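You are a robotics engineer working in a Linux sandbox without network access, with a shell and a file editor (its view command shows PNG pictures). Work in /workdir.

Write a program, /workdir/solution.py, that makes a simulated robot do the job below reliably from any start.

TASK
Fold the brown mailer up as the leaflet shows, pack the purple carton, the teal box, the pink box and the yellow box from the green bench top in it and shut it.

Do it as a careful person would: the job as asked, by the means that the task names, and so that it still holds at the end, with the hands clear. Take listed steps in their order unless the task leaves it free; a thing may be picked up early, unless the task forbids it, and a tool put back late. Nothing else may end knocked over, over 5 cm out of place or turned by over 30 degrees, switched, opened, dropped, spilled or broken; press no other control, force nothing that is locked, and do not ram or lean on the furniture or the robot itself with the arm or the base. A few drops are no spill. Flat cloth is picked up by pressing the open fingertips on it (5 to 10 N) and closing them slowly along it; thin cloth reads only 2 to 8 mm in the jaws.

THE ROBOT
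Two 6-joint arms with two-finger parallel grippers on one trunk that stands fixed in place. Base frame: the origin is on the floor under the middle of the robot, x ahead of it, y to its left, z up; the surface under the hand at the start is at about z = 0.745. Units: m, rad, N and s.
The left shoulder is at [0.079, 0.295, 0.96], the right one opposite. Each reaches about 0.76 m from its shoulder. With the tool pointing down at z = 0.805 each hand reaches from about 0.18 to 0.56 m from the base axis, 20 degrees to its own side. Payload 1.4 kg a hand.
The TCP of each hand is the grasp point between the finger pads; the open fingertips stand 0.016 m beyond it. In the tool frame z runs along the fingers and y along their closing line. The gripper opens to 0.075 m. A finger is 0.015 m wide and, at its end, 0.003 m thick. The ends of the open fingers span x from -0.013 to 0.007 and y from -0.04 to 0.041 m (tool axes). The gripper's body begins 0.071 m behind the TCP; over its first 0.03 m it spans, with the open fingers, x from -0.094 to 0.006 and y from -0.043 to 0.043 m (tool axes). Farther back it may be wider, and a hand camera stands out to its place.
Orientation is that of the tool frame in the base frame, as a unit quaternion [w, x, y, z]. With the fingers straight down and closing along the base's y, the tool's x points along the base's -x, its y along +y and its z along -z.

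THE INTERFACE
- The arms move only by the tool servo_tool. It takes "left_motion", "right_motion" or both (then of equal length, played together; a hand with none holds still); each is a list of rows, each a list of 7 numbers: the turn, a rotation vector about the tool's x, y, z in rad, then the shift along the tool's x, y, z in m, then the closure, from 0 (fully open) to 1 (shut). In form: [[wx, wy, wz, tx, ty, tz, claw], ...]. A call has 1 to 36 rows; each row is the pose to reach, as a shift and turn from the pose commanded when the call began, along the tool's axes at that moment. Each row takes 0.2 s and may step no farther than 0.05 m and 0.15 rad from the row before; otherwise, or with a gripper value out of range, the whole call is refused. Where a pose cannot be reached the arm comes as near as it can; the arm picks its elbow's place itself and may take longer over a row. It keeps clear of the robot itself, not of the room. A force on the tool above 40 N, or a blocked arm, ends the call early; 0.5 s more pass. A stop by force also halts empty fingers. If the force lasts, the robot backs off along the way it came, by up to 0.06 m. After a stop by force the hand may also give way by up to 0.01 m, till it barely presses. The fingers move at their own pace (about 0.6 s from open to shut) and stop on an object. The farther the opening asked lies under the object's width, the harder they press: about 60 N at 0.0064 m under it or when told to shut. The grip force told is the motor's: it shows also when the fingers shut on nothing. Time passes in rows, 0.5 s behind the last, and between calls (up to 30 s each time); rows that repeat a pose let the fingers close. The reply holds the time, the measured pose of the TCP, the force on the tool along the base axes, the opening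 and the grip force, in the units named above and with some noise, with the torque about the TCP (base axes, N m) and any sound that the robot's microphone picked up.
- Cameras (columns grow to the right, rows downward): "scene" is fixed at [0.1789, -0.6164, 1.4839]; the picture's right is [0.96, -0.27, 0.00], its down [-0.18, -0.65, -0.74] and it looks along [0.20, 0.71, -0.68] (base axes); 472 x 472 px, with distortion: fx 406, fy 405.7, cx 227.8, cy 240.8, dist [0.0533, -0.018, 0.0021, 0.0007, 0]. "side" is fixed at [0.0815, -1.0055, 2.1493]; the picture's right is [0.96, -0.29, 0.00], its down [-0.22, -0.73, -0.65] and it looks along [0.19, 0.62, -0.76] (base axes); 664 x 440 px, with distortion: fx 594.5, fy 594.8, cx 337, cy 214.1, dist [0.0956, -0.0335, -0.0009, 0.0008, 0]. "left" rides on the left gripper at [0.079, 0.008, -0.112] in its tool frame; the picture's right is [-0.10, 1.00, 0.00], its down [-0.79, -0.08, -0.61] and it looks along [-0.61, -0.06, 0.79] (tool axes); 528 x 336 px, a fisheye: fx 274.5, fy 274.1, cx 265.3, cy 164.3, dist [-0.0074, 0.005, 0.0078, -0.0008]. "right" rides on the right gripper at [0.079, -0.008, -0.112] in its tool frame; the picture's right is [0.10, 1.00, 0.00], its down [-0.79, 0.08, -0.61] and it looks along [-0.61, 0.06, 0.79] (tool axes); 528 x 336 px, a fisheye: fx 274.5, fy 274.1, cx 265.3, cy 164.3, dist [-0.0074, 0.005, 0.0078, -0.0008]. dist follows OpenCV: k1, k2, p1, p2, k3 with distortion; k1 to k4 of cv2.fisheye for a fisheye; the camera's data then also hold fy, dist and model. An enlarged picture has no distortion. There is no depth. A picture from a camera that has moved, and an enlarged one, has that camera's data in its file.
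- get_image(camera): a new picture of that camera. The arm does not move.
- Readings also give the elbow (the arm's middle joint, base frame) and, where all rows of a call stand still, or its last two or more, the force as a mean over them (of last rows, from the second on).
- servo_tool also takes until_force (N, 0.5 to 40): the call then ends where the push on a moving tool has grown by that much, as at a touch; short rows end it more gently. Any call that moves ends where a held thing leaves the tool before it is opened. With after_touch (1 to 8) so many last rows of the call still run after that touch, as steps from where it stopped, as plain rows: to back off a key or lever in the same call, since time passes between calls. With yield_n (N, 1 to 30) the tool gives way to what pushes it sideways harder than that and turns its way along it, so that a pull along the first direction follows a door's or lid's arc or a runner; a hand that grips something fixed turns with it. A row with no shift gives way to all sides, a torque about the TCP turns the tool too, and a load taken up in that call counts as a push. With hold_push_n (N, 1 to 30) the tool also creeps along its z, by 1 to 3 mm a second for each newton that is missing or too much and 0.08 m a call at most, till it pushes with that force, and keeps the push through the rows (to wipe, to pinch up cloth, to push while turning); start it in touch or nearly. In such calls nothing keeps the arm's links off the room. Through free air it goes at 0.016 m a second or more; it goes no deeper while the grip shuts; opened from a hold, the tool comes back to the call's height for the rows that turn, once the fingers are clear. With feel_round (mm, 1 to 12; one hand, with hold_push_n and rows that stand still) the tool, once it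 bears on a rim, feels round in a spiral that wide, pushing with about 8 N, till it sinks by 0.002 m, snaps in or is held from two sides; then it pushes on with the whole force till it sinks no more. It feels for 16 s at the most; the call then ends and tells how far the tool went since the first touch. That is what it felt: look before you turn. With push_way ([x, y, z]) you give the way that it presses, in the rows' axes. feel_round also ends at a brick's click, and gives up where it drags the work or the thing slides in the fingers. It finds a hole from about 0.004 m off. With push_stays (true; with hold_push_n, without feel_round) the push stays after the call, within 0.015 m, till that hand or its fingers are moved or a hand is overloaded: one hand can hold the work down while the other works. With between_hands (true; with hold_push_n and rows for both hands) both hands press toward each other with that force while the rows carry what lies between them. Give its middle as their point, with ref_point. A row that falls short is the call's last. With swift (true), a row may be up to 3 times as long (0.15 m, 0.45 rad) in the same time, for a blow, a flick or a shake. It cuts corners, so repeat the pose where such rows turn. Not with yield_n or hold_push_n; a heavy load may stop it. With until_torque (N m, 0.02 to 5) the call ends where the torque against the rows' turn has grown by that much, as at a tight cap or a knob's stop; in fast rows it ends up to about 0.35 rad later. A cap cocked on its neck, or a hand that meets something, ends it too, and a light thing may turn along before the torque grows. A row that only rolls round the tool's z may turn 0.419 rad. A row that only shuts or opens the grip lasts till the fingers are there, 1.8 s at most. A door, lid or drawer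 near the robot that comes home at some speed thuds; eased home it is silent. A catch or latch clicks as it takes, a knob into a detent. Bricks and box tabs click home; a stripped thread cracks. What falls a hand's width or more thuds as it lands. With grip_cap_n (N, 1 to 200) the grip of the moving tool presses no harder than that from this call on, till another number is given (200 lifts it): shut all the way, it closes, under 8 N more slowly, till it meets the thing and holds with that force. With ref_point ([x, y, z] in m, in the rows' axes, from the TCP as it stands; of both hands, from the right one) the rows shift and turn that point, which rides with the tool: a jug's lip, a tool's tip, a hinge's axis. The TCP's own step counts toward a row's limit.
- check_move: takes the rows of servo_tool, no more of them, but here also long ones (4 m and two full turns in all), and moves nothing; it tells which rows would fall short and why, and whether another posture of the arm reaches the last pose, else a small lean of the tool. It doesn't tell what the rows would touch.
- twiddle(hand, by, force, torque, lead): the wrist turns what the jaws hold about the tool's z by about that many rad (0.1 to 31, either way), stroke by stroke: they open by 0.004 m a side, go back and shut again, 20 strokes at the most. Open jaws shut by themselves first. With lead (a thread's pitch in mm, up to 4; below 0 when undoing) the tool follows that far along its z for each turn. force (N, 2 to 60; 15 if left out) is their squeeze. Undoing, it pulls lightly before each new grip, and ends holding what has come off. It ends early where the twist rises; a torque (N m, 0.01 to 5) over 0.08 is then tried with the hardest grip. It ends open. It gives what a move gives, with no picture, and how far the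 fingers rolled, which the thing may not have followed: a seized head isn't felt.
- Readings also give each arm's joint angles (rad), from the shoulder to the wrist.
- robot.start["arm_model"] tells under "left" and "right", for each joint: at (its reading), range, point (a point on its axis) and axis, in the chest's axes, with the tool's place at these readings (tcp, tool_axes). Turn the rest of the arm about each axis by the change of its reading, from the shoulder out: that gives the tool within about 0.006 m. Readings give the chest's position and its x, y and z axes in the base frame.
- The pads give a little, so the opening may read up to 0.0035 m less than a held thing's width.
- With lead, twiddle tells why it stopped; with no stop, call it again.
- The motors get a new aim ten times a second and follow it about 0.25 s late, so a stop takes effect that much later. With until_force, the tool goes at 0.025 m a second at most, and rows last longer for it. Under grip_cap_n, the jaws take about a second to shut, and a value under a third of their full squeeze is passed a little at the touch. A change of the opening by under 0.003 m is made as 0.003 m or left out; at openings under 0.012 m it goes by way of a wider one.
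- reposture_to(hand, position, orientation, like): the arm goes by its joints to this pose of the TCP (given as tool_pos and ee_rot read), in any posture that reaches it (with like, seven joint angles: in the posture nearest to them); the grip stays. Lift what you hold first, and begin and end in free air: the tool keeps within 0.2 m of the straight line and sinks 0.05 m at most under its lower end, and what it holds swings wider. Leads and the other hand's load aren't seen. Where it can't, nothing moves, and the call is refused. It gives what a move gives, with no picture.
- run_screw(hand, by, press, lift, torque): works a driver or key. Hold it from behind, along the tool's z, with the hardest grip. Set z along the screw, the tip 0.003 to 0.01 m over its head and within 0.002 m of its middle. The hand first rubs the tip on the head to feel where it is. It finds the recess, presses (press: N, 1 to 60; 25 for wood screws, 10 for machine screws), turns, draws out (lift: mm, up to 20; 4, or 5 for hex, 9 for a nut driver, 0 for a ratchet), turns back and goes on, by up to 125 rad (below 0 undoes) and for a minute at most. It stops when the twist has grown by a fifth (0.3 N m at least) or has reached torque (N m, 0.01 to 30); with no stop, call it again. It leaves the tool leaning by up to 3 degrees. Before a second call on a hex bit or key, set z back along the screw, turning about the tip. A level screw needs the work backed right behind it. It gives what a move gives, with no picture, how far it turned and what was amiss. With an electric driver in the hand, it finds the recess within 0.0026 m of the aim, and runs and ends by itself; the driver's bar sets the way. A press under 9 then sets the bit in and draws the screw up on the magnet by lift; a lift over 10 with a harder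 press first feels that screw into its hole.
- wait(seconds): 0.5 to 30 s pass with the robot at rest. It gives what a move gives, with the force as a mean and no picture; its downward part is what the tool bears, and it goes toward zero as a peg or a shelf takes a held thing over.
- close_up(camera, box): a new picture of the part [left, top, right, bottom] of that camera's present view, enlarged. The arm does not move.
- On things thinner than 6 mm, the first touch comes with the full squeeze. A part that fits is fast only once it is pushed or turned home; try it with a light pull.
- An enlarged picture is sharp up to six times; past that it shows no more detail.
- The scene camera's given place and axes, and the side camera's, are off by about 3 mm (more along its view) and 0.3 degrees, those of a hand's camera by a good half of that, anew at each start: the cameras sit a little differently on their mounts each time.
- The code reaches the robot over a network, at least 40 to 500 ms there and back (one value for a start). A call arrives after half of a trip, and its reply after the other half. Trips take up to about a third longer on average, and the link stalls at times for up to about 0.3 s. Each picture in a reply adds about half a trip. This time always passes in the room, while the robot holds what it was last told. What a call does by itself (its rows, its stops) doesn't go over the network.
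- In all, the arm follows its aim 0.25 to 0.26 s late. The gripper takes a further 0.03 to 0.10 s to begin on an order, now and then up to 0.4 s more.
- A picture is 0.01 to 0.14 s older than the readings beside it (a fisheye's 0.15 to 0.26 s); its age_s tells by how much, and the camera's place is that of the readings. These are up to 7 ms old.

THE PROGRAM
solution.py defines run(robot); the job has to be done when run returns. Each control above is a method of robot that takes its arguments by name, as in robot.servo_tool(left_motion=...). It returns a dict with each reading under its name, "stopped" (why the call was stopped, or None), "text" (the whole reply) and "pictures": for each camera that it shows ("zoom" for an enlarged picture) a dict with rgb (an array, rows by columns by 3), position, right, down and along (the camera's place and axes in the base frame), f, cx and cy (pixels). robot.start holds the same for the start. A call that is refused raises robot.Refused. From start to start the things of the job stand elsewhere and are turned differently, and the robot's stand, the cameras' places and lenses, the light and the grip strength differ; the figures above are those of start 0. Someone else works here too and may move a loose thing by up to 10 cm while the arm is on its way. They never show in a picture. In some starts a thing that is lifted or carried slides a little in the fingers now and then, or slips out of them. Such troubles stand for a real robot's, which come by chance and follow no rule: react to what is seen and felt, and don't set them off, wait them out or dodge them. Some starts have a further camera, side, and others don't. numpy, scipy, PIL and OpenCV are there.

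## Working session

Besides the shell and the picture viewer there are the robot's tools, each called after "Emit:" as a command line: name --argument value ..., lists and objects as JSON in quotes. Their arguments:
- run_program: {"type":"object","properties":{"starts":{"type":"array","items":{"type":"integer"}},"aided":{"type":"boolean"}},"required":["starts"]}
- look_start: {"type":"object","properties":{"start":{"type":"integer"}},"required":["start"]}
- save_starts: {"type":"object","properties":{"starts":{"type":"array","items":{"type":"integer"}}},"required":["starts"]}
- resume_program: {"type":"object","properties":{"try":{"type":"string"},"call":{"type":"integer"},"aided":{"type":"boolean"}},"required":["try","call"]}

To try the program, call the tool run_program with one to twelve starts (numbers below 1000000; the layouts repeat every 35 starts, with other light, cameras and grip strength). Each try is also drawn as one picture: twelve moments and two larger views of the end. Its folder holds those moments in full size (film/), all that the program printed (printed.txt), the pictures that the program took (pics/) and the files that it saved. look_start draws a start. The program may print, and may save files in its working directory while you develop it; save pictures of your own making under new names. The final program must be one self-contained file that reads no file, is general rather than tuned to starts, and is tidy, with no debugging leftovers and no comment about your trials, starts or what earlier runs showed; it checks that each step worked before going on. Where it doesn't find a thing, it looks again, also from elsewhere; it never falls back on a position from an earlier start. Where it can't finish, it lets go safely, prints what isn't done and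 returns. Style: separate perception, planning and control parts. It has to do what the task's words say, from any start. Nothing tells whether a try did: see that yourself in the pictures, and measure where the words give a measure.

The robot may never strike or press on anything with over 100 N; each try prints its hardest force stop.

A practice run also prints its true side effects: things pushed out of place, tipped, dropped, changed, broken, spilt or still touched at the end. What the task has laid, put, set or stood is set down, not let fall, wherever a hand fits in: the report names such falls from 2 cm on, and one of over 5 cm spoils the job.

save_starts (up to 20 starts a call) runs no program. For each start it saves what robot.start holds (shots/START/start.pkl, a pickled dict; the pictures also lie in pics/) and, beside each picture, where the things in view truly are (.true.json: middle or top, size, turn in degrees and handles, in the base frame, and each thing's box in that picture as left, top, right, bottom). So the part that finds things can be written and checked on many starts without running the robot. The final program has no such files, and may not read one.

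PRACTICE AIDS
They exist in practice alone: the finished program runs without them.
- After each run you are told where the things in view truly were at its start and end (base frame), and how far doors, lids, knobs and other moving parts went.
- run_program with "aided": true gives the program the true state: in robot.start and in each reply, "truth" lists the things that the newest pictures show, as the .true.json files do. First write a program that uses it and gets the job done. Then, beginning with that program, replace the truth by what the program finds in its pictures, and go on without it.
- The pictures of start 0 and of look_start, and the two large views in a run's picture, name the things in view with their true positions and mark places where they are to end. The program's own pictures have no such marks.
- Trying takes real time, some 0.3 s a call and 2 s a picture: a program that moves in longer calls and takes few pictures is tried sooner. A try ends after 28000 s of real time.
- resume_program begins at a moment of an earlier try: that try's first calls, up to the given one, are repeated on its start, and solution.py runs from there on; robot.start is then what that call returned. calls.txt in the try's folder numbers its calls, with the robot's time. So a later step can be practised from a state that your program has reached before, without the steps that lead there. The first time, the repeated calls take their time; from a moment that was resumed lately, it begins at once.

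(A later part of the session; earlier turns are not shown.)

```bash
cd /workdir; cat tools/lg.sh; for s in 14 24; do echo "--- $s"; awk '/hold_back_ear/{p=1} /== STEP pack/{p=0} p' runs/075_start$s/log.txt | cut -c1-210; done
```

```text
# lg.sh run from to [grep -v pattern]
awk -v a=$2 -v b=$3 '{n=substr($1,2)+0} n>=a&&n<=b' /workdir/runs/$1/log.txt | grep -v -E " (CAM|ARM) |${4:-zzzz}" | cut -c1-${W:-190}
--- 14
#329 704s hold_back_ear l(-318 -96 185)e(0 -1 -3) | f=82
#330 708s grasp l(-96 45 39)e(2 -1 -2) | b=68
#331 709s grasp l(-96 45 39)e(1 -1 -3) | 
#332 710s grasp l(-96 45 39)e(-0 -2 -3) | 
#333 712s shut l(-96 45 39)e(-1 -1 -2)w2.0 | 
#334 713s bring l(-91 40 39)e(4 -6 -4)w2.0 | Lbe=93 b=73 M(399 -3 2 -91 0)
#335 714s bring l(-93 41 37)e(4 -3 -1)F(0 0 -4)w2.0 | M(403 -2 2 -91 0)
#339 716s LOOK hold_back_ear d(0.3 -1.7 0.2) b=74/74 mis 0.006 0.2s 
#340 721s get_under l(-93 41 37)e(1 -2 -1)w2.0 r(275 -14 14)e(-1 -1 1) | 
#341 723s get_under r(215 -14 14)e(-1 -2 -1) | 
#342 725s get_under l(-93 41 37)e(1 -1 -0)F(0 0 -9)w2.0 r(212 -14 31)e(-1 -1 2) | 
#343 730s roll_side l(-93 38 34)e(1 -2 -1)F(1 -0 -9)w2.0 r(91 -14 86)e(-4 -2 2)F(-1 0 -1) | Rinner=13 Rtop=38 Rfe=100 Router=92 Rbe=99 Lbe=100 M(395 2 1 -95 0)
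#344 732s roll_side l(-93 38 34)e(2 -3 -2)F(0 0 -9)w2.0 r(89 -14 24)e(-4 7 4)F(2 0 -1) | Rinner=94 Rtop=71 Rfe=89 Router=89 Rbe=89 b=81
#345 734s squeeze_side r(95 -14 24)e(-11 10 4) | Rinner=91 Rtop=68 M(398 0 2 -93 0)
#346 735s squeeze_side r(95 -14 24)e(-4 10 4)w8.8 | Rinner=111
#347 736s lock_side l(-93 33 31)e(-1 -5 1)F(0 0 -9)w2.2 | Lbe=96
#348 738s lock_side r(95 -14 26)e(-4 11 3)F(0 0 -24)w8.8 | M(395 0 1 -91 0)
#349 740s lock_side r(95 -14 18)e(-2 8 -9)F(0 0 -24)w9.2 | Rinner=104 Rtop=76
#350 742s lock_side r(95 -14 9)e(-2 7 -5)F(0 0 -21)w9.2 | 
#351 744s lock_side r(92 -7 4)e(-2 0 -0)w9.0 | Rinner=102 Rtop=79
#352 745s lock_side r(92 -7 4)e(0 2 0) | Rtop=77
#353 747s squeeze_side r(95 -14 24)e(0 2 1) | 
#354 748s squeeze_side r(95 -14 24)e(-1 2 2)w8.4 | 
#355 750s lock_side l(-93 36 33)e(2 0 -1)F(0 0 -3)w2.0 | Rinner=104 Lbe=98 M(400 -1 2 -93 1)
#356 752s lock_side r(95 -14 26)e(-3 3 0)F(0 0 -24)w9.0 | 
#357 754s lock_side r(95 -14 18)e(-1 0 -13)F(0 0 -24)w9.0 | 
#358 756s lock_side r(95 -14 9)e(-1 0 -5)F(0 0 -21)w9.0R(-1 0 23) | 
#359 757s lock_side r(94 -14 4)e(-1 -0 -0)w9.0 | 
#360 758s lock_side r(94 -14 4)e(-0 3 0) | 
#361 762s release r(355 -96 185)e(1 3 -1) | 
#362 766s release l(-325 -93 185)e(-1 4 -1) | Rtop=74 Lbe=88 M(403 -3 1 -91 0)
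#363 770s roll_sides l(-204 -78 230)e(0 2 2) r(166 -80 230)e(-1 1 -1) | 
#368 771s LOOK roll_sides d(-0.7 -0.9 -1.0) Router=89/90 f=87/83 b=83/83 mis 0.005 0.5s 
#369 777s hold_right_wall r(357 -89 185)e(-1 -1 -2) | 
#370 780s grasp r(95 -14 45)e(-1 -4 -2) | 
#371 782s grasp r(95 -14 45)e(-2 2 1) | 
#372 783s grasp r(95 -14 45)e(-2 2 0) | 
#373 785s shut r(95 -14 45)e(-2 3 0)w8.6 | Rinner=106
#374 786s bring r(114 -9 47)e(-3 0 -1)w8.6 | M(404 -20 2 -90 0)
#375 788s bring r(93 -11 45)e(-3 2 1)F(0 0 -8)w8.6 | 
#379 789s LOOK hold_right_wall d(0.9 -0.5 -0.4)  mis 0.012 0.1s 
#380 794s get_under l(-275 -14 14)e(-2 2 -2) r(101 -11 46)e(2 -2 -1)w8.6 | M(402 -24 15 -89 8)
#381 796s get_under l(-215 -14 14)e(2 -1 -3) | 
#382 798s get_under l(-212 -14 31)e(0 1 -3) r(93 -11 45)e(-3 2 1)F(0 0 -9)w8.6 | Linner=7 Ltop=7 Louter=14 M(405 -17 3 -89 1)
#383 803s roll_side l(-91 -14 86)e(6 0 3)F(1 -0 -1) r(93 -11 45)e(-4 2 0)F(-1 0 -9)w8.6 | Linner=12 Ltop=46 Lfe=94 Louter=91 Lbe=94
#384 806s roll_side l(-89 -14 24)e(-2 1 1)F(-2 -0 -1)w25.2 r(93 -11 45)e(-4 2 0)F(0 0 -9)w8.6 | Linner=78 Ltop=85 Lfe=91 Lbe=91
#385 807s squeeze_side l(-95 -14 24)e(3 1 1) | Lfe=89 Lbe=89
#386 809s squeeze_side l(-95 -14 24)e(-3 1 2)w8.4 | Linner=111 Ltop=69
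#387 810s lock_side r(93 -11 45)e(-3 2 0)F(0 0 -9)w8.6 | 
#388 812s lock_side l(-95 -14 26)e(-4 2 2)F(0 0 -24)w8.8 | 
#389 814s .. heard: click, click
#389 814s lock_side l(-95 -14 18)e(-5 1 -14)F(0 0 -24)w9.2R(1 -1 23) | Linner=97 Ltop=84
#390 816s lock_side l(-100 -13 4)e(2 1 -1)w9.0 | 
#391 817s lock_side l(-100 -13 4)e(-0 1 -0) | 
#392 821s release l(-344 -92 185)e(-1 2 -2) | f=86 b=86
#393 826s release r(336 -99 185)e(1 4 -1) | Rinner=64 Rtop=43 Router=50 f=88 M(376 -74 1 -90 0)
#394 829s roll_sides l(-224 -78 230)e(0 2 3) r(146 -82 230)e(-1 1 -2) | 
#399 830s LOOK roll_sides d(1.0 6.4 -0.2) Louter=86/90 f=78/88 b=90/86 mis 0.022 0.6s !! OFF
--- 24
#340 791s hold_back_ear l(-321 -103 185)e(1 0 -2) | f=83
#341 795s grasp l(-95 45 39)e(2 -4 -1) | b=67
#342 796s grasp l(-95 45 39)e(2 -1 -1) | 
#343 798s grasp l(-95 45 39)e(1 -0 -1) | 
#344 800s shut l(-95 45 39)e(1 1 -0)w2.0 | Lbe=89
#345 802s bring l(-96 38 39)e(3 -2 -2)w2.0 | b=73 Lbe=94 M(395 -7 2 -89 0)
#346 803s bring l(-93 41 37)e(4 -2 -0)F(0 0 -4)w2.0 | 
#350 805s LOOK hold_back_ear d(2.2 -0.7 0.3) b=74/74 mis 0.003 0.2s 
#351 811s get_under l(-93 41 37)e(1 1 -1)w2.0 r(275 -14 14)e(1 -3 1) | Lbe=96
#352 814s get_under r(215 -14 14)e(-3 -3 -1) | 
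#353 816s get_under l(-93 41 37)e(2 2 -0)F(0 0 -9)w2.0 r(212 -14 31)e(-0 -2 -0) | 
#354 821s roll_side l(-93 38 34)e(1 0 -1)F(1 0 -9)w2.2 r(91 -14 86)e(-4 -3 -0)F(-1 -0 -1) | Rfe=99 Router=91 Rtop=38 Rinner=13 Rbe=98 Lbe=99 M(392 -3 1 -92 0)
#355 824s roll_side l(-93 38 34)e(1 1 -1)F(0 0 -9)w2.0 r(89 -14 24)e(-4 2 3)F(2 0 -1) | Rfe=89 Router=89 Rtop=70 Rinner=94 Rbe=89
#356 825s squeeze_side r(95 -14 24)e(-10 8 3) | Rtop=68 Lbe=97 M(395 -5 2 -90 0)
#357 827s squeeze_side r(95 -14 24)e(-4 6 2)w8.6 | Rinner=111
#358 828s lock_side l(-93 33 31)e(-0 -3 1)F(0 0 -9)w2.0 | M(392 -5 1 -88 0)
#359 830s lock_side r(95 -14 26)e(-10 4 -1)F(0 0 -24)w8.8 | 
#360 833s lock_side r(95 -14 18)e(-10 1 0)F(0 0 -24)w9.0R(2 4 26) | Rtop=72 Rinner=108
#361 835s lock_side r(95 -14 9)e(-9 -3 -6)F(0 0 -21)w9.5 | Rtop=80 Rinner=101
#362 837s .. heard: click, click
#362 837s lock_side r(85 -17 3)e(8 4 1)w9.0 | 
#363 838s lock_side r(85 -17 3)e(4 2 -0) | 
#364 840s squeeze_side r(95 -14 24)e(-0 1 2) | 
#365 842s squeeze_side r(95 -14 24)e(-2 2 3)w8.6 | 
#366 843s lock_side l(-93 36 33)e(6 4 -1)F(0 0 -3)w2.0 | M(396 -10 2 -91 1)
#367 845s lock_side r(95 -14 26)e(-4 -1 -1)F(0 0 -24)w9.0 | 
#368 847s lock_side r(95 -14 18)e(-4 -3 -1)F(0 0 -24)w9.2R(0 4 26) | 
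#369 850s lock_side r(95 -14 9)e(-3 -7 -9)F(0 0 -21)w9.2 | 
#370 851s lock_side r(92 -21 -0)e(5 4 2)w9.0 | 
#371 853s lock_side r(92 -21 -0)e(5 5 2) | 
#372 858s release r(354 -100 185)e(0 2 -1) | f=88 b=87 M(396 -8 5 -92 4)
#373 862s release l(-326 -91 185)e(-1 4 -4) | Rtop=77 Lbe=86 M(403 -6 1 -96 0)
#374 866s roll_sides l(-206 -77 230)e(1 3 3) r(164 -82 230)e(-3 5 -4) | 
#379 867s LOOK roll_sides d(2.5 0.9 0.3) Router=92/90 f=83/88 b=88/87 mis 0.003 0.6s 
#380 875s hold_right_wall r(363 -64 185)e(4 -1 -1) | 
#381 878s grasp r(95 -14 45)e(2 -1 -3) | 
#382 880s grasp r(95 -14 45)e(1 -1 -0) | 
#383 882s shut r(95 -14 45)e(1 -1 1)w8.8 | Rinner=103 M(402 -9 2 -95 0)
#384 883s bring r(91 -13 48)e(1 -2 -1)w8.8 | M(392 -3 3 -90 0)
#385 885s bring r(95 -15 46)e(-4 -5 -1)F(0 0 -8)w8.6 | M(388 -3 1 -89 0)
#389 887s LOOK hold_right_wall d(0.9 1.3 0.1)  mis 0.013 0.1s 
#390 893s get_under l(-275 -14 14)e(2 -3 -1) r(103 -15 46)e(4 -2 0)w8.6 | M(387 -11 16 -89 8)
#391 895s get_under l(-215 -14 14)e(2 -2 -2) | 
#392 897s get_under l(-212 -14 31)e(1 1 -1) r(95 -15 46)e(-7 -1 -1)F(0 0 -9)w8.6 | Louter=13 Linner=7 Ltop=7 M(388 -1 3 -89 1)
#393 902s roll_side l(-91 -14 86)e(6 -1 3)F(1 -0 -1) r(95 -15 46)e(-6 -0 -1)F(-1 0 -9)w8.6 | Louter=90 Linner=12 Ltop=45 Lbe=90
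#394 905s roll_side l(-89 -14 24)e(0 3 2)F(-2 -0 -1) r(95 -15 46)e(-5 -1 -1)F(0 0 -9)w8.6 | Linner=61 Ltop=99
#395 907s squeeze_side l(-95 -14 24)e(8 3 2) | Lfe=90 Linner=59
#396 909s squeeze_side l(-95 -14 24)e(1 3 3)w8.6 | Linner=107 Ltop=73 M(388 -4 1 -89 0)
#397 910s lock_side r(95 -15 46)e(-4 -2 -1)F(0 0 -9)w8.6 | 
#398 912s lock_side l(-95 -14 26)e(-1 2 0)F(0 0 -24)w9.0 | 
#399 915s .. heard: click, click
#399 915s lock_side l(-95 -14 18)e(0 -0 -6)F(0 0 -24)w9.5R(1 -2 26) | Linner=95 Ltop=85
#400 916s lock_side l(-94 -14 12)e(-1 3 1)w9.0 | 
#401 919s lock_side l(-94 -14 12)e(-0 3 2) | 
#402 923s release l(-322 -85 185)e(0 3 -2) | f=89 b=89
#403 928s release r(358 -93 185)e(-1 -1 -1) | 
#404 932s roll_sides l(-202 -72 230)e(1 1 4) r(168 -76 230)e(0 2 -2) | 
#410 935s LOOK roll_sides d(1.7 1.3 -0.9) Louter=88/90 f=94/89 b=89/89 mis 0.002 0.6s 
```

```bash
cd /workdir; for d in runs/073_start* runs/075_start*; do echo "$d: $(grep -A1 heard $d/log.txt | grep -v '^--' | sed -E 's/^(#[0-9]+) [0-9]+s \.\. heard:/\1/; s/^#[0-9]+ [0-9]+s ([a-z_]+) ([lr])\(([^)]*)\).*\|/[\1 \2 \3]/' | tr '\n' ' ' | cut -c1-260)"; done; echo; awk '/ roll_side /{p=1} /hold_right_wall/{p=0} p' runs/075_start1/log.txt | cut -c1-200 | head -42
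```

```text
runs/073_start0: 
runs/073_start1: #337 664s !! heard: click, click stopped in row 6 (right hand): the force on the tool passed its limit at 40 N (the readings are from after the stop); the commanded pose is now the measured one [lock_side r 95 -22 27] Rtop=81 Rinner=99 b=89 #368 click, click [
runs/073_start14: 
runs/073_start19: #346 click, click [lock_side r 95 -22 18] Rtop=80 Rinner=100 
runs/073_start20: #334 click, click [lock_side r 95 -22 18] Rtop=80 Rinner=100 #363 click, click [lock_side l -95 -22 35] Linner=100 Ltop=80 
runs/073_start21: 
runs/073_start24: 
runs/073_start25: 
runs/073_start3: #335 642s !! heard: click, click stopped in row 5 (right hand): the arm was blocked; the commanded pose is now the measured one #337 644s !! failed lock_side stopped in row 5 (right hand): the arm was blocked; the commanded pose is now the measured one #370 cl
runs/073_start7: #369 click, click [lock_side r 95 -22 27] Rinner=99 Rtop=81 #401 click, click [lock_side l -95 -22 35] Ltop=81 Linner=100 
runs/073_start8: #379 click, click [lock_side r 95 -22 27] Rtop=85 Rinner=96 #412 click, click [lock_side l -95 -22 18] Ltop=82 Linner=98 
runs/073_start9: #332 click, click [lock_side r 95 -22 27] Rinner=100 Rtop=80 
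runs/075_start0: #452 click, click [lock_side l -95 -14 18] Ltop=83 Linner=97 
runs/075_start1: 
runs/075_start14: #389 click, click [lock_side l -95 -14 18] Linner=97 Ltop=84 
runs/075_start19: #409 click, click [lock_side l -95 -14 18] Ltop=80 Linner=100 
runs/075_start20: #332 click, click [lock_side r 90 -11 7]  #369 click, click [lock_side l -95 -14 18] Linner=96 Ltop=84 
runs/075_start24: #362 click, click [lock_side r 85 -17 3]  #399 click, click [lock_side l -95 -14 18] Linner=95 Ltop=85 
runs/075_start25: #437 click, click [lock_side l -95 -14 9]  
runs/075_start9: #371 click, click [lock_side l -95 -14 18] Ltop=80 Linner=100 

#333 656s roll_side l(-93 38 34)e(-7 -13 -12)F(1 -0 -9)w2.1 r(91 -14 86)e(-5 -2 2)F(-1 0 -1) | Rfe=100 Router=92 Rtop=26 Rinner=12 Rbe=101 Lbe=102 M(391 15 1 -96 0)
#334 658s roll_side l(-93 38 34)e(-5 -14 -11)F(0 0 -9)w2.1 r(89 -14 24)e(-9 4 4)F(2 -0 -1) | Rfe=89 Router=89 Rtop=78 Rinner=93 Rbe=89 b=82 M(392 12 2 -95 0)
#335 660s squeeze_side r(95 -14 24)e(-13 9 4)r(2 2 0) | Rtop=76 Lbe=100
#336 661s squeeze_side r(95 -14 24)e(-9 11 4)w8.8 | Rtop=68 Rinner=112 M(395 6 2 -92 0)
#337 662s lock_side l(-93 33 31)e(-8 -20 -6)r(-6 -0 -0)F(0 0 -9)w2.1 | Lfe=89 Lbe=94 M(390 8 2 -89 1)
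#338 664s lock_side r(95 -14 26)e(-12 10 2)F(0 0 -24)w8.8 | 
#339 666s lock_side r(95 -14 18)e(-12 8 0)F(0 0 -24)w9.5R(2 3 25) | 
#340 668s lock_side r(95 -14 9)e(-10 3 -6)F(0 0 -21)w9.5 | Rtop=65 Rinner=115 M(387 6 2 -89 0)
#341 669s lock_side r(85 -11 3)e(2 1 0)w9.1 | 
#342 670s lock_side r(85 -11 3)e(1 2 0)w11.2 | Rtop=62
#343 672s squeeze_side r(95 -14 24)e(-7 3 -0) | Rtop=60
#344 674s squeeze_side r(95 -14 24)e(-6 2 -1)w8.4 | Rinner=118
#345 674s lock_side l(-93 36 33)e(7 -10 -8)F(0 0 -3)w2.1 | Lfe=91 Lbe=98 M(397 -4 3 -93 0)
#346 676s lock_side r(95 -14 26)e(-2 4 -2)F(0 0 -24)w8.8 | M(394 -3 2 -93 1)
#347 678s lock_side r(95 -14 18)e(-1 1 -5)F(0 0 -24)w9.1R(2 3 25) | Rtop=62
#348 679s !! stopped in row 2 (right hand): the force on the tool passed its limit at 40 N (the readings are from after the stop); the commanded pose is now the measured one
#351 683s lock_side r(95 -14 9)e(1 1 -6)r(0 1 -3)F(0 0 -21)w9.1R(-0 1 22) | 
#352 684s lock_side r(95 -13 3)e(-0 2 1)w9.1 | 
#353 686s lock_side r(95 -13 3)e(-2 8 2) | Rinner=114 M(398 -3 2 -92 0)
#354 690s release r(357 -96 185)e(0 1 -1) | M(397 2 3 -94 1)
#355 694s release l(-323 -95 185)e(-1 5 -1) | Router=50 Rtop=41 Rinner=70 Lbe=88
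#356 697s roll_sides l(-203 -80 230)e(-0 2 2) r(167 -81 230)e(-2 1 -3) | Rfe=87
#361 698s LOOK roll_sides d(2.5 0.3 0.1) Router=50/50 f=80/82 b=80/82 mis 0.004 0.7s 
#361 698s !! PRINT Trying again: the right side wall has sprung back.
#362 701s let_go l(-196 -93 230)e(-0 2 3) r(173 -68 230)e(-3 2 -3) | 
#363 704s let_go l(-315 -117 185)e(1 -1 -3) | 
#364 707s let_go r(363 -71 185)e(-1 -3 -2) | 
#365 711s roll_sides l(-196 -93 230)e(-0 1 2) r(173 -68 230)e(-1 2 -3) | 
#371 713s LOOK roll_sides d(2.1 -0.1 -0.0) Router=49/50 f=81/82 b=80/82 Rtop=50/41 Rinner=63/70 mis 0.003 0.9s 
#372 718s hold_back_ear l(-314 -117 185)e(1 1 -1) | 
#373 721s grasp l(-94 37 35)e(-0 -2 -0) | b=80
#374 722s grasp l(-94 37 35)e(1 0 1) | 
#375 724s shut l(-94 37 35)e(1 1 1)w2.1 | Lbe=92 M(398 -2 2 -93 1)
#376 725s bring l(-97 35 39)e(2 4 2)w2.1 | Lbe=90 b=74 M(409 -6 3 -85 1)
#377 727s bring l(-93 41 37)e(2 3 2)F(0 0 -4)w2.1 | 
#381 728s LOOK hold_back_ear d(1.2 -0.9 -0.7) b=74/74 mis 0.005 0.2s 
#382 733s roll_side r(131 -14 67)e(-4 -3 -1) | 
#383 738s roll_side l(-93 38 34)e(-0 2 2)F(2 -0 -9)w2.1 r(77 -14 66)e(-9 -1 2)F(-2 0 0) | Rfe=92 Router=86 Rinner=68 Lbe=103 b=81 M(395 1 3 -92 1)
#384 740s roll_side l(-93 38 34)e(-0 1 1)F(0 0 -9)w2.1 r(87 -14 24)e(-16 10 33)r(2 5 0)F(2 -0 -1)w33.6R(-8 -7 19) | Rfe=105 Router=92 Rtop=-4 Rinner=122 Rbe=106 Lbe=100 b=83 M(401 -1 1 -88 0)
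#385 742s squeeze_side r(95 -14 24)e(-8 5 2) | Rfe=90 Router=90 Rtop=47 Rinner=118 Rbe=90
#386 744s squeeze_side r(95 -14 24)e(-5 8 2)w8.4 | Rtop=58 Rinner=122 Lbe=98 M(404 -5 2 -86 0)
#387 744s lock_side l(-93 33 31)e(-1 -2 5)F(0 0 -9)w2.4 | Lbe=95 M(400 -6 2 -84 0)
```

```bash
cd /workdir; awk '/== STEP pack/{p=1} p' runs/075_start20/log.txt | grep -v -E " (travel|pick|BOX|find|let_go) " | cut -c1-200 | head -135
```

```text
#379 786s == STEP pack the boxes | 
#383 798s pack_box l(-440 -58 11)e(1 -1 -2) | pu(336 530 14 100 0)
#384 799s pack_box l(-440 -58 11)e(1 -1 -0) | 
#385 804s pack_box l(-440 -58 11)e(2 -4 -1) | 
#386 806s pack_box l(-435 -75 94)e(-4 7 3) | 
#386 806s !! PRINT Trying again: the purple carton is not in the jaws.
#399 826s pack_box l(-537 -57 11)e(1 1 -0) | 
#400 830s pack_box l(-537 -57 11)e(1 1 -2)w27.1 | 
#401 835s lower_in l(-182 19 42)e(2 -0 -1)w27.1 | pu(413 179 49 0 22)
#402 838s lower_in r(172 -81 230)e(-0 2 -4) | 
#406 840s LOOK lower_in d(3.5 0.7 -0.3)  mis 0.005 0.1s 
#407 844s lower_in r(361 -96 185)e(-1 -1 -3) | 
#408 847s lower_in l(-15 19 96)e(0 -2 -1)w27.1 | pu(-16 13 102 -1 21)
#409 849s lower_in l(-4 23 46)e(0 -2 -2)w27.1 | pu(-5 17 51 -1 22)
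#410 850s lower_in l(-4 23 46)e(1 -1 -1)w27.1 | 
#411 852s touch_down l(2 25 15)e(-1 -5 0)F(0 0 -2)w27.1 | pu(-1 17 21 -1 21)
#412 855s leave_box l(-16 -5 93)e(4 1 1) | pu(-3 16 17 -1 0)
#413 856s pack_box l(-20 17 121)e(-1 4 2) | 
#416 860s nudge l(-5 -4 38)e(-0 -2 -1) | 
#417 861s nudge l(-5 -4 38)e(-0 -1 -1) | 
#418 863s nudge l(0 -2 13)e(2 -0 1) | 
#419 865s nudge l(-0 27 13)e(1 2 4) | pu(-2 43 17 0 0)
#420 866s nudge l(-0 15 13)e(-0 -6 -7) | 
#421 868s nudge l(-19 9 103)e(3 3 2) | 
#422 870s pack_box l(-217 19 121)e(-3 3 2) | 
#426 880s pack_box l(-444 194 6)e(-2 1 4) | 
#427 881s pack_box l(-444 194 6)e(-1 1 5) | 
#428 882s pack_box l(-444 194 6)e(-2 1 4) | 
#429 886s pack_box l(-444 194 6)e(-3 0 5)w38.5 | te(583 439 8 -77 0)
#430 891s lower_in l(-165 -15 38)e(1 -4 -1)w38.5 | te(373 158 36 -89 1)
#431 894s lower_in r(171 -80 230)e(-1 2 -4) | 
#435 895s LOOK lower_in d(2.3 0.9 -0.5)  mis 0.006 0.1s 
#436 900s lower_in r(362 -95 185)e(-1 -0 -3) | 
#437 903s lower_in l(0 -15 94)e(2 -3 -0)w38.5 | te(3 -23 93 -1 1)
#438 905s lower_in l(0 -11 44)e(0 -0 -1)w38.5 | te(2 -16 42 -1 1)
#439 907s touch_down l(-0 -9 13)e(-2 -2 0)F(0 0 -2)w38.5 | te(-1 -16 11 -1 1)
#440 909s leave_box l(0 -45 90)e(5 1 1) | 
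#441 911s pack_box l(0 -17 119)e(-1 2 1) | 
#445 916s pack_box l(-200 -15 119)e(-2 0 2) | 
#449 922s pack_box l(-438 114 7)e(-3 -2 1) | 
#450 924s pack_box l(-438 114 7)e(1 3 3) | 
#451 925s pack_box l(-438 114 7)e(-1 2 3) | 
#452 928s pack_box l(-438 114 7)e(-1 1 2)w40.6 | 
#453 933s lower_in l(-151 -15 38)e(1 -2 -1)w40.6 | M(397 -11 1 -91 0) pi(378 146 37 -90 11)
#454 936s lower_in r(172 -80 230)e(-1 2 -3) | 
#458 937s LOOK lower_in d(2.6 1.3 0.5)  mis 0.010 0.1s 
#459 942s lower_in r(356 -88 185)e(-1 -0 -3) | 
#460 945s lower_in l(-38 -15 95)e(1 -1 1)w40.4 | pi(-36 -21 94 0 11)
#461 947s lower_in l(-47 -11 45)e(0 0 -0)w40.4 | pi(-46 -14 43 0 12)
#462 949s touch_down l(-52 -9 14)e(1 -1 3)F(0 0 -2)w40.4 | pi(-51 -13 16 -1 11)
#463 951s leave_box l(-38 -45 93)e(4 -0 -1) | M(397 -16 1 -90 0) pi(-55 -13 11 -2 0)
#464 952s pack_box l(-34 -17 120)e(-2 2 0) | 
#468 958s nudge l(-79 -15 36)e(1 2 2) | 
#469 959s nudge l(-79 -15 36)e(-2 -2 -0) | 
#470 960s nudge l(-79 -15 36)e(-1 -0 -1) | 
#471 962s nudge l(-83 -13 11)e(1 1 1) | M(395 -11 1 -92 0)
#472 963s nudge l(-67 -13 11)e(2 3 4) | pi(-40 -12 11 1 0)
#473 964s nudge l(-73 -13 11)e(-2 -2 -4) | 
#474 966s nudge l(-58 -19 101)e(5 2 0) | 
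#475 967s pack_box l(-186 -15 120)e(-3 0 2) | 
#479 975s pack_box l(-446 29 6)e(1 2 0) | 
#480 976s pack_box l(-446 29 6)e(1 -0 -1) | 
#481 981s pack_box l(-446 29 6)e(3 -4 -3)w36.9 | 
#482 984s lower_in l(-181 -20 26)e(1 -3 -2)w36.9 | ye(380 169 30 89 13)
#483 988s lower_in r(165 -77 230)e(-1 2 -1) | 
#488 990s LOOK lower_in d(2.7 0.8 0.7)  mis 0.011 0.1s 
#489 995s lower_in r(356 -82 185)e(-1 -2 -3) | 
#490 999s lower_in l(35 -20 90)e(1 -1 0)w36.9 | ye(37 -21 95 -0 12)
#491 1000s lower_in l(45 -17 40)e(2 -0 1)w36.9 | ye(48 -16 45 1 13)
#492 1002s touch_down l(51 -15 9)e(1 -2 2)F(0 0 -2)w36.9 | ye(52 -14 15 1 12)
#493 1005s leave_box l(34 -51 86)e(5 2 2) | ye(53 -13 11 1 0)
#494 1006s pack_box l(30 -22 115)e(-1 3 1) | 
#497 1010s nudge l(76 -15 36)e(2 -0 2) | 
#498 1011s nudge l(76 -15 36)e(-1 1 2) | 
#499 1012s nudge l(76 -15 36)e(0 -0 2) | 
#500 1014s nudge l(81 -13 11)e(1 1 3) | 
#501 1016s nudge l(69 -13 11)e(3 1 1) | ye(47 -12 11 -3 0)
#502 1017s nudge l(74 -13 11)e(3 0 3) | 
#503 1018s nudge l(55 -19 101)e(4 4 2) | 
#504 1020s pack_box l(-216 -20 115)e(-3 4 2) | 
#505 1022s pack l(-324 -103 185)e(1 8 -3) | 
#505 1022s == STEP fold the lid's flaps and shut it | 
#506 1026s shut_lid l(-205 -84 230)e(1 1 2) r(165 -73 230)e(-1 3 -2) | 
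#511 1027s LOOK shut_lid d(2.4 2.4 0.4) lid=0/-0 tuck=2/0 Lwing=1/0 Rwing=2/-0 mis 0.013 0.6s 
#512 1032s hold_right_wall r(354 -86 185)e(-1 -1 -3) | 
#513 1036s grasp r(95 -14 45)e(-3 -2 -2) | 
#514 1037s grasp r(95 -14 45)e(-2 1 -1) | 
#515 1038s grasp r(95 -14 45)e(-1 -1 -1) | 
#516 1040s shut r(95 -14 45)e(0 -1 -1)w8.6 | M(394 -15 2 -91 0)
#517 1041s bring r(87 -19 46)e(1 0 -1)w8.6 | M(389 -8 2 -90 0)
#518 1043s bring r(95 -15 44)e(-0 -0 -0)F(0 0 -8)w8.6 | 
#522 1044s LOOK hold_right_wall d(2.9 2.4 0.7)  mis 0.016 0.1s 
#523 1048s fold_wing l(-321 -92 185)e(1 0 -3) | 
#524 1053s fold_wing l(-127 88 122)e(4 -5 -7) | 
#525 1056s fold_wing l(-55 54 122)e(-1 4 -0)F(1 2 -0) | Lwing=151 lid=-4
#526 1058s fold_wing l(-65 58 122)e(10 -2 -0)w6.5 | Lwing=172 lid=2
#527 1063s release r(359 -83 185)e(-0 3 -3) | M(395 1 2 -89 0)
#528 1064s fold_wings l(-65 58 122)e(0 2 1)F(0 0 -6)w6.4 | 
#529 1067s fold_wings r(169 -71 230)e(-0 1 -3) | 
#533 1068s LOOK fold_wings d(1.9 1.5 0.6) lid=2/1 mis 0.017 0.2s 
#534 1073s fold_wing r(365 -100 185)e(-1 -0 -3) | 
#535 1078s fold_wing r(127 88 122)e(-5 -9 -9) | 
#536 1081s fold_wing r(55 54 122)e(3 4 0)F(-1 2 -0) | Rwing=153 M(392 2 2 -89 0)
#537 1083s fold_wing r(65 58 122)e(-9 -3 0)w6.0 | Rwing=172 te(2 -15 11 1 0)
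#539 1090s leave_wing r(102 47 122)e(-1 0 0) | Rwing=101
#540 1095s leave_wing r(365 -100 185)e(-3 2 -3) | b=90
#541 1098s fold_wings r(175 -81 230)e(-1 3 -3) | 
#545 1100s LOOK fold_wings d(3.0 0.8 0.6) lid=2/-0 Rwing=95/101 mis 0.015 0.2s 
#546 1106s fold_tuck l(-55 22 107)e(1 -4 1)F(0 0 -4)w6.4 | lid=41
#547 1109s fold_tuck r(30 -3 206)e(-5 -1 -2) | 
#548 1110s fold_tuck r(30 -12 198)e(0 1 -3) | 
#549 1112s push_over l(-55 22 107)e(2 -4 0)F(-0 0 -4)w6.5 r(30 -28 169)e(-1 2 6)F(0 -0 -3) | lid=43 tuck=20
#550 1114s push_over l(-55 22 107)e(3 -5 0)F(0 -2 -4)w6.5 r(30 -26 142)e(0 -5 6)F(0 2 -4) | tuck=52 M(392 -1 2 -88 0)
#551 1116s push_over l(-55 22 107)e(3 -4 1)F(-0 -5 -4)w6.4 r(30 -17 123)e(3 -0 -4)F(-0 7 -4) | tuck=97 M(395 -2 1 -86 0)
#552 1118s fold_tuck l(-55 22 107)e(3 -5 -0)F(0 0 -4)w7.0 r(30 -15 121)e(2 3 -3)F(0 0 -3)w44.3 | tuck=109
#553 1122s !! stopped in row 7 (right hand): the held thing left the tool; the commanded pose is now the measured one
#556 1125s leave_wing l(-98 20 105)e(-0 -1 0) | Lwing=103 lid=47 M(402 0 1 -88 0)
#557 1130s leave_wing l(-316 -84 185)e(1 4 -2) | 
#558 1134s !! stopped in row 11 (right hand): the held thing left the tool; the commanded pose is now the measured one
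#561 1137s guide_tuck r(30 -29 83)e(-0 -7 -5)F(0 0 -2) | lid=77 tuck=77 M(407 0 1 -88 0)
#562 1140s guide_tuck r(30 -49 92)e(-0 3 -4)F(0 0 -3) | lid=74 tuck=63
#563 1143s press_lid r(30 -53 71)e(-2 3 -0)F(0 0 -14) | f=91 lid=87 tuck=44 ye(51 -12 11 -2 0)
#564 1145s press_lid r(30 -53 191)e(-4 3 -1) | lid=51 tuck=50
#565 1149s shut_lid l(-196 -72 230)e(1 2 4) r(174 -79 230)e(-2 1 3) | 
#570 1150s LOOK shut_lid d(1.8 0.8 -0.1) lid=54/51 tuck=46/50 Lwing=92/103 Rwing=92/101 mis 0.007 0.6s !! OFF
#571 1156s fold_wing l(-314 -100 185)e(0 -1 -1)w39.0 | 
#572 1161s fold_wing l(-126 18 102)e(3 -0 -0) | 
#573 1164s fold_wing l(-67 15 98)e(3 6 11)F(1 1 1) | lid=44 M(411 -21 1 -92 0)
#574 1165s fold_wing l(-65 15 99)e(2 5 8) | lid=49 M(412 -27 1 -92 0)
#574 1165s !! PRINT Trying again: the left wing is not folded.
#579 1180s shut_lid l(-194 -86 230)e(0 1 3) r(176 -89 230)e(-1 1 -3) | 
#584 1181s LOOK shut_lid d(2.1 2.1 -0.3) lid=53/49 tuck=45/50 Lwing=92/103 Rwing=92/101 mis 0.005 0.9s !! OFF
#585 1187s fold_wing l(-336 -127 185)e(0 0 -2) | 
#586 1192s fold_wing l(-126 19 103)e(6 -7 -3) | 
#587 1195s fold_wing l(-67 16 100)e(4 4 8)F(1 1 1) | Lwing=109 lid=44 M(418 -47 1 -95 0)
```

```bash
cd /workdir; for r in 073_start8 073_start3 075_start24; do echo "-- $r"; awk '/ fold_tuck /{p=1} p{print} /LOOK shut_lid/{if(p)exit}' runs/$r/log.txt | cut -c1-170; done; ls runs/075_start20/film | head -20
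```

```text
-- 073_start8
#547 1054s fold_tuck l(-59 27 111)e(-1 -5 -4)F(0 0 -4)w6.0 | b=91 lid=40
#548 1058s fold_tuck r(30 -2 207)e(-6 -1 -1) | 
#549 1059s fold_tuck r(30 -11 199)e(-1 -1 -1) | 
#550 1061s push_over l(-59 27 111)e(-1 -6 -5)F(0 0 -4)w6.0 r(30 -28 169)e(-1 1 5)F(-0 -0 -3) | lid=42 tuck=28
#551 1063s push_over l(-59 27 111)e(-1 -5 -5)F(-0 -2 -4)w6.0 r(30 -26 142)e(-2 -1 -4)F(0 2 -4) | tuck=73
#552 1064s push_over l(-59 27 111)e(-1 -4 -4)F(0 -3 -4)w6.0 r(30 -17 123)e(-3 2 -0)F(0 4 -2) | tuck=101
#553 1066s fold_tuck l(-59 27 111)e(-1 -4 -5)F(0 0 -4)w6.3 r(30 -15 121)e(-3 3 1)F(0 0 -3)w47.1 | tuck=109 M(387 4 1 -87 0)
#554 1069s leave_wing l(-98 20 105)e(0 -1 2) | Lwing=105 tuck=115
#555 1074s leave_wing l(-320 -78 185)e(1 4 -3) | 
#556 1077s close_lid r(30 -28 81)e(-1 -1 0)F(0 0 -2)w41.4 | lid=72
#557 1081s close_lid r(30 -46 92)e(-1 12 0)F(0 0 -3) | lid=68 tuck=104 pu(24 24 17 -1 0)
#558 1083s close_lid r(30 -50 71)e(-2 7 -1)F(0 0 -14) | lid=91 tuck=88 M(384 5 1 -88 0)
#559 1085s close_lid r(30 -50 191)e(-13 8 -8) | 
#560 1089s shut_lid l(-200 -65 230)e(0 0 2) r(170 -73 230)e(0 2 4) | Lwing=100
#565 1090s LOOK shut_lid d(1.7 -1.8 -0.8) lid=89/91 mis 0.003 0.2s 
-- 073_start3
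#501 940s fold_tuck l(-62 24 109)e(2 -4 1)F(0 0 -4)w5.6 | b=91 lid=40
#502 943s fold_tuck r(30 -2 207)e(-4 -1 -1) | 
#503 944s fold_tuck r(30 -11 199)e(1 0 -2) | 
#504 946s push_over l(-62 24 109)e(2 -5 -2)F(-0 0 -4)w5.9 r(30 -28 169)e(0 3 7)F(0 -0 -3) | lid=44 tuck=22
#505 948s push_over l(-62 24 109)e(3 -5 -1)F(0 -2 -4)w5.9 r(30 -26 142)e(-0 -2 -2)F(0 2 -5) | tuck=67
#506 950s push_over l(-62 24 109)e(2 -4 -1)F(-0 -3 -4)w5.6 r(30 -17 123)e(-0 2 -2)F(0 5 -3) | tuck=101
#507 952s fold_tuck l(-62 24 109)e(2 -3 -2)F(0 0 -4)w5.9 r(30 -15 121)e(-1 5 -1)F(0 0 -3)w42.2 | tuck=115 M(398 8 1 -87 0)
#508 954s leave_wing l(-98 20 105)e(-0 3 3) | Lwing=106
#509 960s leave_wing l(-322 -78 185)e(-0 3 -3) | 
#510 962s !! stopped in row 5 (right hand): the held thing left the tool; the commanded pose is now the measured one
#513 965s close_lid r(30 -30 84)e(0 -4 -4)F(0 0 -2) | lid=75 Lwing=103 M(395 6 1 -88 0)
#514 969s close_lid r(30 -51 93)e(-2 4 -3)F(0 0 -3) | lid=72 tuck=102 M(391 6 1 -90 0)
#515 971s close_lid r(30 -54 71)e(-4 5 5)F(0 0 -14) | lid=84 tuck=95
#516 973s close_lid r(30 -54 191)e(-6 5 -0) | Lwing=106
#517 976s shut_lid l(-201 -69 230)e(1 1 3) r(168 -85 230)e(-1 1 3) | 
#522 978s LOOK shut_lid d(0.1 -0.8 0.0) lid=89/84 mis 0.006 0.2s 
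-- 075_start24
#561 1260s fold_tuck l(-62 25 109)e(0 -6 -0)F(0 0 -4)w5.9 | b=91 lid=40 M(384 5 1 -86 0)
#562 1264s fold_tuck r(30 -2 207)e(-6 0 -1) | 
#563 1265s fold_tuck r(30 -11 199)e(-1 3 0) | 
#564 1267s push_over l(-62 25 109)e(2 -7 -3)F(-0 0 -4)w5.9 r(30 -28 169)e(-3 3 4)F(-0 -0 -3) | lid=43 tuck=26
#565 1270s push_over l(-62 25 109)e(2 -7 -2)F(0 -1 -4)w5.9 r(30 -26 142)e(-2 -2 0)F(0 2 -4) | tuck=63
#566 1272s push_over l(-62 25 109)e(2 -7 -1)F(0 -3 -4)w5.9 r(30 -17 123)e(1 -0 -1)F(0 4 -3) | tuck=96
#567 1274s fold_tuck l(-62 25 109)e(1 -7 -3)F(0 0 -4)w6.4 r(30 -15 121)e(-1 2 0)F(0 0 -3)w43.6 | tuck=107 M(387 4 1 -85 0)
#568 1276s !! stopped in row 6 (right hand): the held thing left the tool; the commanded pose is now the measured one
#571 1280s leave_wing l(-98 20 105)e(2 0 3) | Lwing=104 lid=46 tuck=112
#572 1286s leave_wing l(-321 -68 185)e(0 5 -2) | 
#573 1289s !! stopped in row 7 (right hand): the held thing left the tool; the commanded pose is now the measured one
#576 1293s guide_tuck r(30 -29 83)e(-5 5 24)r(5 0 -0)F(0 0 -2) | f=91 lid=58 tuck=105 M(394 5 1 -86 0)
#577 1297s guide_tuck r(30 -49 92)e(-0 3 -3)F(0 0 -3) | lid=75 tuck=65 M(401 2 1 -85 0)
#578 1300s press_lid r(30 -53 71)e(-4 -0 -1)F(0 0 -14) | lid=87 tuck=43 M(397 2 1 -86 0) te(3 -17 11 -2 0) ye(50 -17 11 -3 0)
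#579 1302s press_lid r(30 -53 191)e(-7 3 0) | lid=51 tuck=52
#580 1306s shut_lid l(-200 -59 230)e(2 -0 2) r(170 -77 230)e(-1 1 4) | 
#585 1307s LOOK shut_lid d(1.5 -1.4 -0.2) lid=54/51 tuck=54/52 Lwing=44/103 Rwing=92/101 mis 0.005 0.6s !! OFF
00_0s.png
01_32s.png
02_79s.png
03_120s.png
04_197s.png
05_283s.png
06_451s.png
07_626s.png
08_773s.png
09_907s.png
10_1119s.png
11_1252s.png
```

```bash
cd /workdir; W=190 sh tools/lg.sh 075_start1 312 333; for s in 9 0 25 19; do echo "-- $s"; awk '/ roll_side /{p=1} / release /{if(p)exit} p' runs/075_start$s/log.txt | cut -c1-170 | sed -n '1,9p'; done
```

```text
#312 622s release l(-321 -98 185)e(0 1 -2) | 
#313 626s crease_right_side l(-201 -82 230)e(-1 1 1) r(169 -78 230)e(-3 0 3) | 
#318 627s LOOK crease_right_side d(-0.5 -1.2 -0.9) Router=36/36 b=68/67 mis 0.002 0.2s 
#319 631s hold_back_ear l(-324 -97 185)e(0 -1 -2) | f=82
#320 635s grasp l(-97 45 38)e(2 -1 -1) | b=69
#321 636s grasp l(-97 45 38)e(2 3 0) | 
#322 637s grasp l(-97 45 38)e(-0 -1 -2) | 
#323 639s shut l(-97 45 38)e(-1 -2 -2)w2.1 | Lbe=85
#324 640s bring l(-99 43 39)e(2 -4 -4)w2.1 | Lbe=94 b=74
#325 642s bring l(-93 41 37)e(2 -4 -3)F(0 0 -4)w2.1 | M(398 -1 1 -89 0)
#329 643s LOOK hold_back_ear d(0.2 -0.5 -0.9) b=75/74 mis 0.005 0.1s 
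#330 648s get_under l(-93 41 37)e(0 -3 -3)w2.1 r(275 -14 14)e(0 1 -1) | 
#331 650s get_under r(215 -14 14)e(-4 -3 -1) | 
#332 651s get_under l(-93 41 37)e(1 -2 -2)F(0 0 -9)w2.1 r(212 -14 31)e(-2 -0 1) | 
#333 656s roll_side l(-93 38 34)e(-7 -13 -12)F(1 -0 -9)w2.1 r(91 -14 86)e(-5 -2 2)F(-1 0 -1) | Rfe=100 Router=92 Rtop=26 Rinner=12 Rbe=101 Lbe=102 M(391 15 1 -96 0)
-- 9
#318 692s roll_side l(-93 38 34)e(-1 -4 -4)F(1 -0 -9)w2.2 r(91 -14 86)e(-5 -2 3)F(-1 0 -1) | Lbe=98 Rinner=13 Rfe=102 Rtop=36 b=81 Router=92 Rbe=101 M(394 8 1 -92 0)
#319 695s roll_side l(-93 38 34)e(-1 -3 -4)F(0 0 -9)w2.2 r(89 -14 24)e(-4 5 5)F(2 0 -1) | Rinner=94 Rfe=89 Rtop=69 Router=89 Rbe=89
#320 696s squeeze_side r(95 -14 24)e(-11 8 4) | Rtop=66 M(397 6 2 -90 0)
#321 698s squeeze_side r(95 -14 24)e(-4 8 4)w8.6 | Rinner=112
#322 699s lock_side l(-93 33 31)e(-4 -6 -1)F(0 0 -9)w2.2 | Lbe=94 M(394 6 2 -88 0)
#323 701s lock_side r(95 -14 26)e(-7 7 1)F(0 0 -24)w8.8 | 
#324 703s lock_side r(95 -14 18)e(-6 3 1)F(0 0 -24)w9.2R(1 4 28) | Rinner=109 Rtop=72
#325 705s lock_side r(95 -14 9)e(-4 -2 -7)F(0 0 -21)w9.2 | Rinner=103 Rtop=78
#326 707s lock_side r(91 -16 2)e(2 2 2)w9.0 | 
-- 0
#406 726s roll_side l(-93 38 34)e(1 -2 -2)F(1 0 -9)w1.9 r(91 -14 86)e(-8 -2 3)F(-1 -0 -1) | Router=92 Rtop=39 Rfe=101 Rbe=98 Rinner=13 Lbe=99 M(395 9 1 -94 0)
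#407 729s roll_side l(-93 38 34)e(0 -2 -2)F(0 0 -9)w1.9 r(89 -14 24)e(-3 4 3)F(2 0 -1) | Router=89 Rtop=68 Rfe=89 Rbe=89 Rinner=96 b=81
#408 730s squeeze_side r(95 -14 24)e(-11 8 5) | Rtop=66 Rinner=94 M(398 8 2 -92 0)
#409 731s squeeze_side r(95 -14 24)e(-4 7 4)w8.7 | Rtop=68 Rinner=112
#410 732s lock_side l(-93 33 31)e(-3 -5 1)F(0 0 -9)w2.2 | Lbe=95 M(394 8 1 -89 0)
#411 734s lock_side r(95 -14 26)e(-3 7 2)F(0 0 -24)w9.0 | 
#412 736s lock_side r(95 -14 18)e(-3 4 -6)F(0 0 -24)w9.3R(2 2 23) | Rtop=74 Rinner=106
#413 738s lock_side r(95 -14 9)e(-3 3 -5)F(0 0 -21)w9.0 | Rtop=76 Rinner=104
#414 739s lock_side r(91 -11 4)e(-0 1 -1)w9.0 | 
-- 25
#390 818s roll_side l(-93 38 34)e(2 -0 -3)F(1 -0 -9)w2.1 r(91 -14 86)e(-5 -4 4)F(-1 0 -1) | Rbe=100 Rfe=102 Router=92 Rtop=34 Rinner=12 Lbe=100 M(379 13 1 -98 0)
#391 820s roll_side l(-93 38 34)e(1 -2 -4)F(0 0 -9)w2.1 r(89 -14 24)e(-5 5 4)F(2 -0 -1) | Rbe=89 Rfe=89 Router=89 b=81 Rtop=70 Rinner=95
#392 821s squeeze_side r(95 -14 24)e(-13 11 4) | Rtop=68 Rinner=92 M(382 11 2 -96 0)
#393 823s squeeze_side r(95 -14 24)e(-7 11 4)w8.7 | Rinner=111
#394 824s lock_side l(-93 33 31)e(-2 -7 -2)F(0 0 -9)w2.1 | b=84 Lbe=95 M(378 11 1 -93 0)
#395 826s lock_side r(95 -14 26)e(-7 8 1)F(0 0 -24)w9.0 | 
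#396 828s lock_side r(95 -14 18)e(-5 7 -2)F(0 0 -24)w9.3R(2 3 26) | Rtop=72 Rinner=108
#397 830s lock_side r(95 -14 9)e(-6 3 -6)F(0 0 -21)w9.3R(3 4 22) | Rtop=76 Rinner=104
#398 832s lock_side r(89 -11 3)e(0 1 -0)w9.3 | 
-- 19
#361 704s roll_side l(-93 38 34)e(1 -1 -2)F(1 -0 -9)w2.2 r(91 -14 86)e(-7 -4 2)F(-1 0 -1) | Lbe=99 Rfe=103 b=81 Router=92 Rtop=39 Rinner=13 Rbe=100 M(399 1 2 -95 0)
#362 706s roll_side l(-93 38 34)e(-1 -1 -2)F(0 0 -9)w1.9 r(89 -14 24)e(-5 3 3)F(2 0 -1) | Rfe=91 Router=90 Rtop=67 Rinner=96 Rbe=91
#363 708s squeeze_side r(95 -14 24)e(-11 9 4)r(2 2 0) | Rinner=94 M(402 -1 2 -93 0)
#364 709s squeeze_side r(95 -14 24)e(-4 8 3)w8.5 | Rinner=112
#365 710s lock_side l(-93 33 31)e(-2 -3 1)F(0 0 -9)w2.2 | Lbe=95 M(399 0 2 -91 0)
#366 712s lock_side r(95 -14 26)e(-3 8 2)F(0 0 -24)w8.9 | 
#367 714s lock_side r(95 -14 18)e(-2 6 4)F(0 0 -24)w9.2R(0 0 29) | Rtop=72 Rinner=108
#368 715s !! stopped in row 4 (right hand): the force on the tool passed its limit at 40 N (the readings are from after the stop); the commanded pose is now the measured 
#370 717s !! failed lock_side stopped in row 4 (right hand): the force on the tool passed its limit at 40 N (the readings are from after the stop); the commanded pose is 
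```

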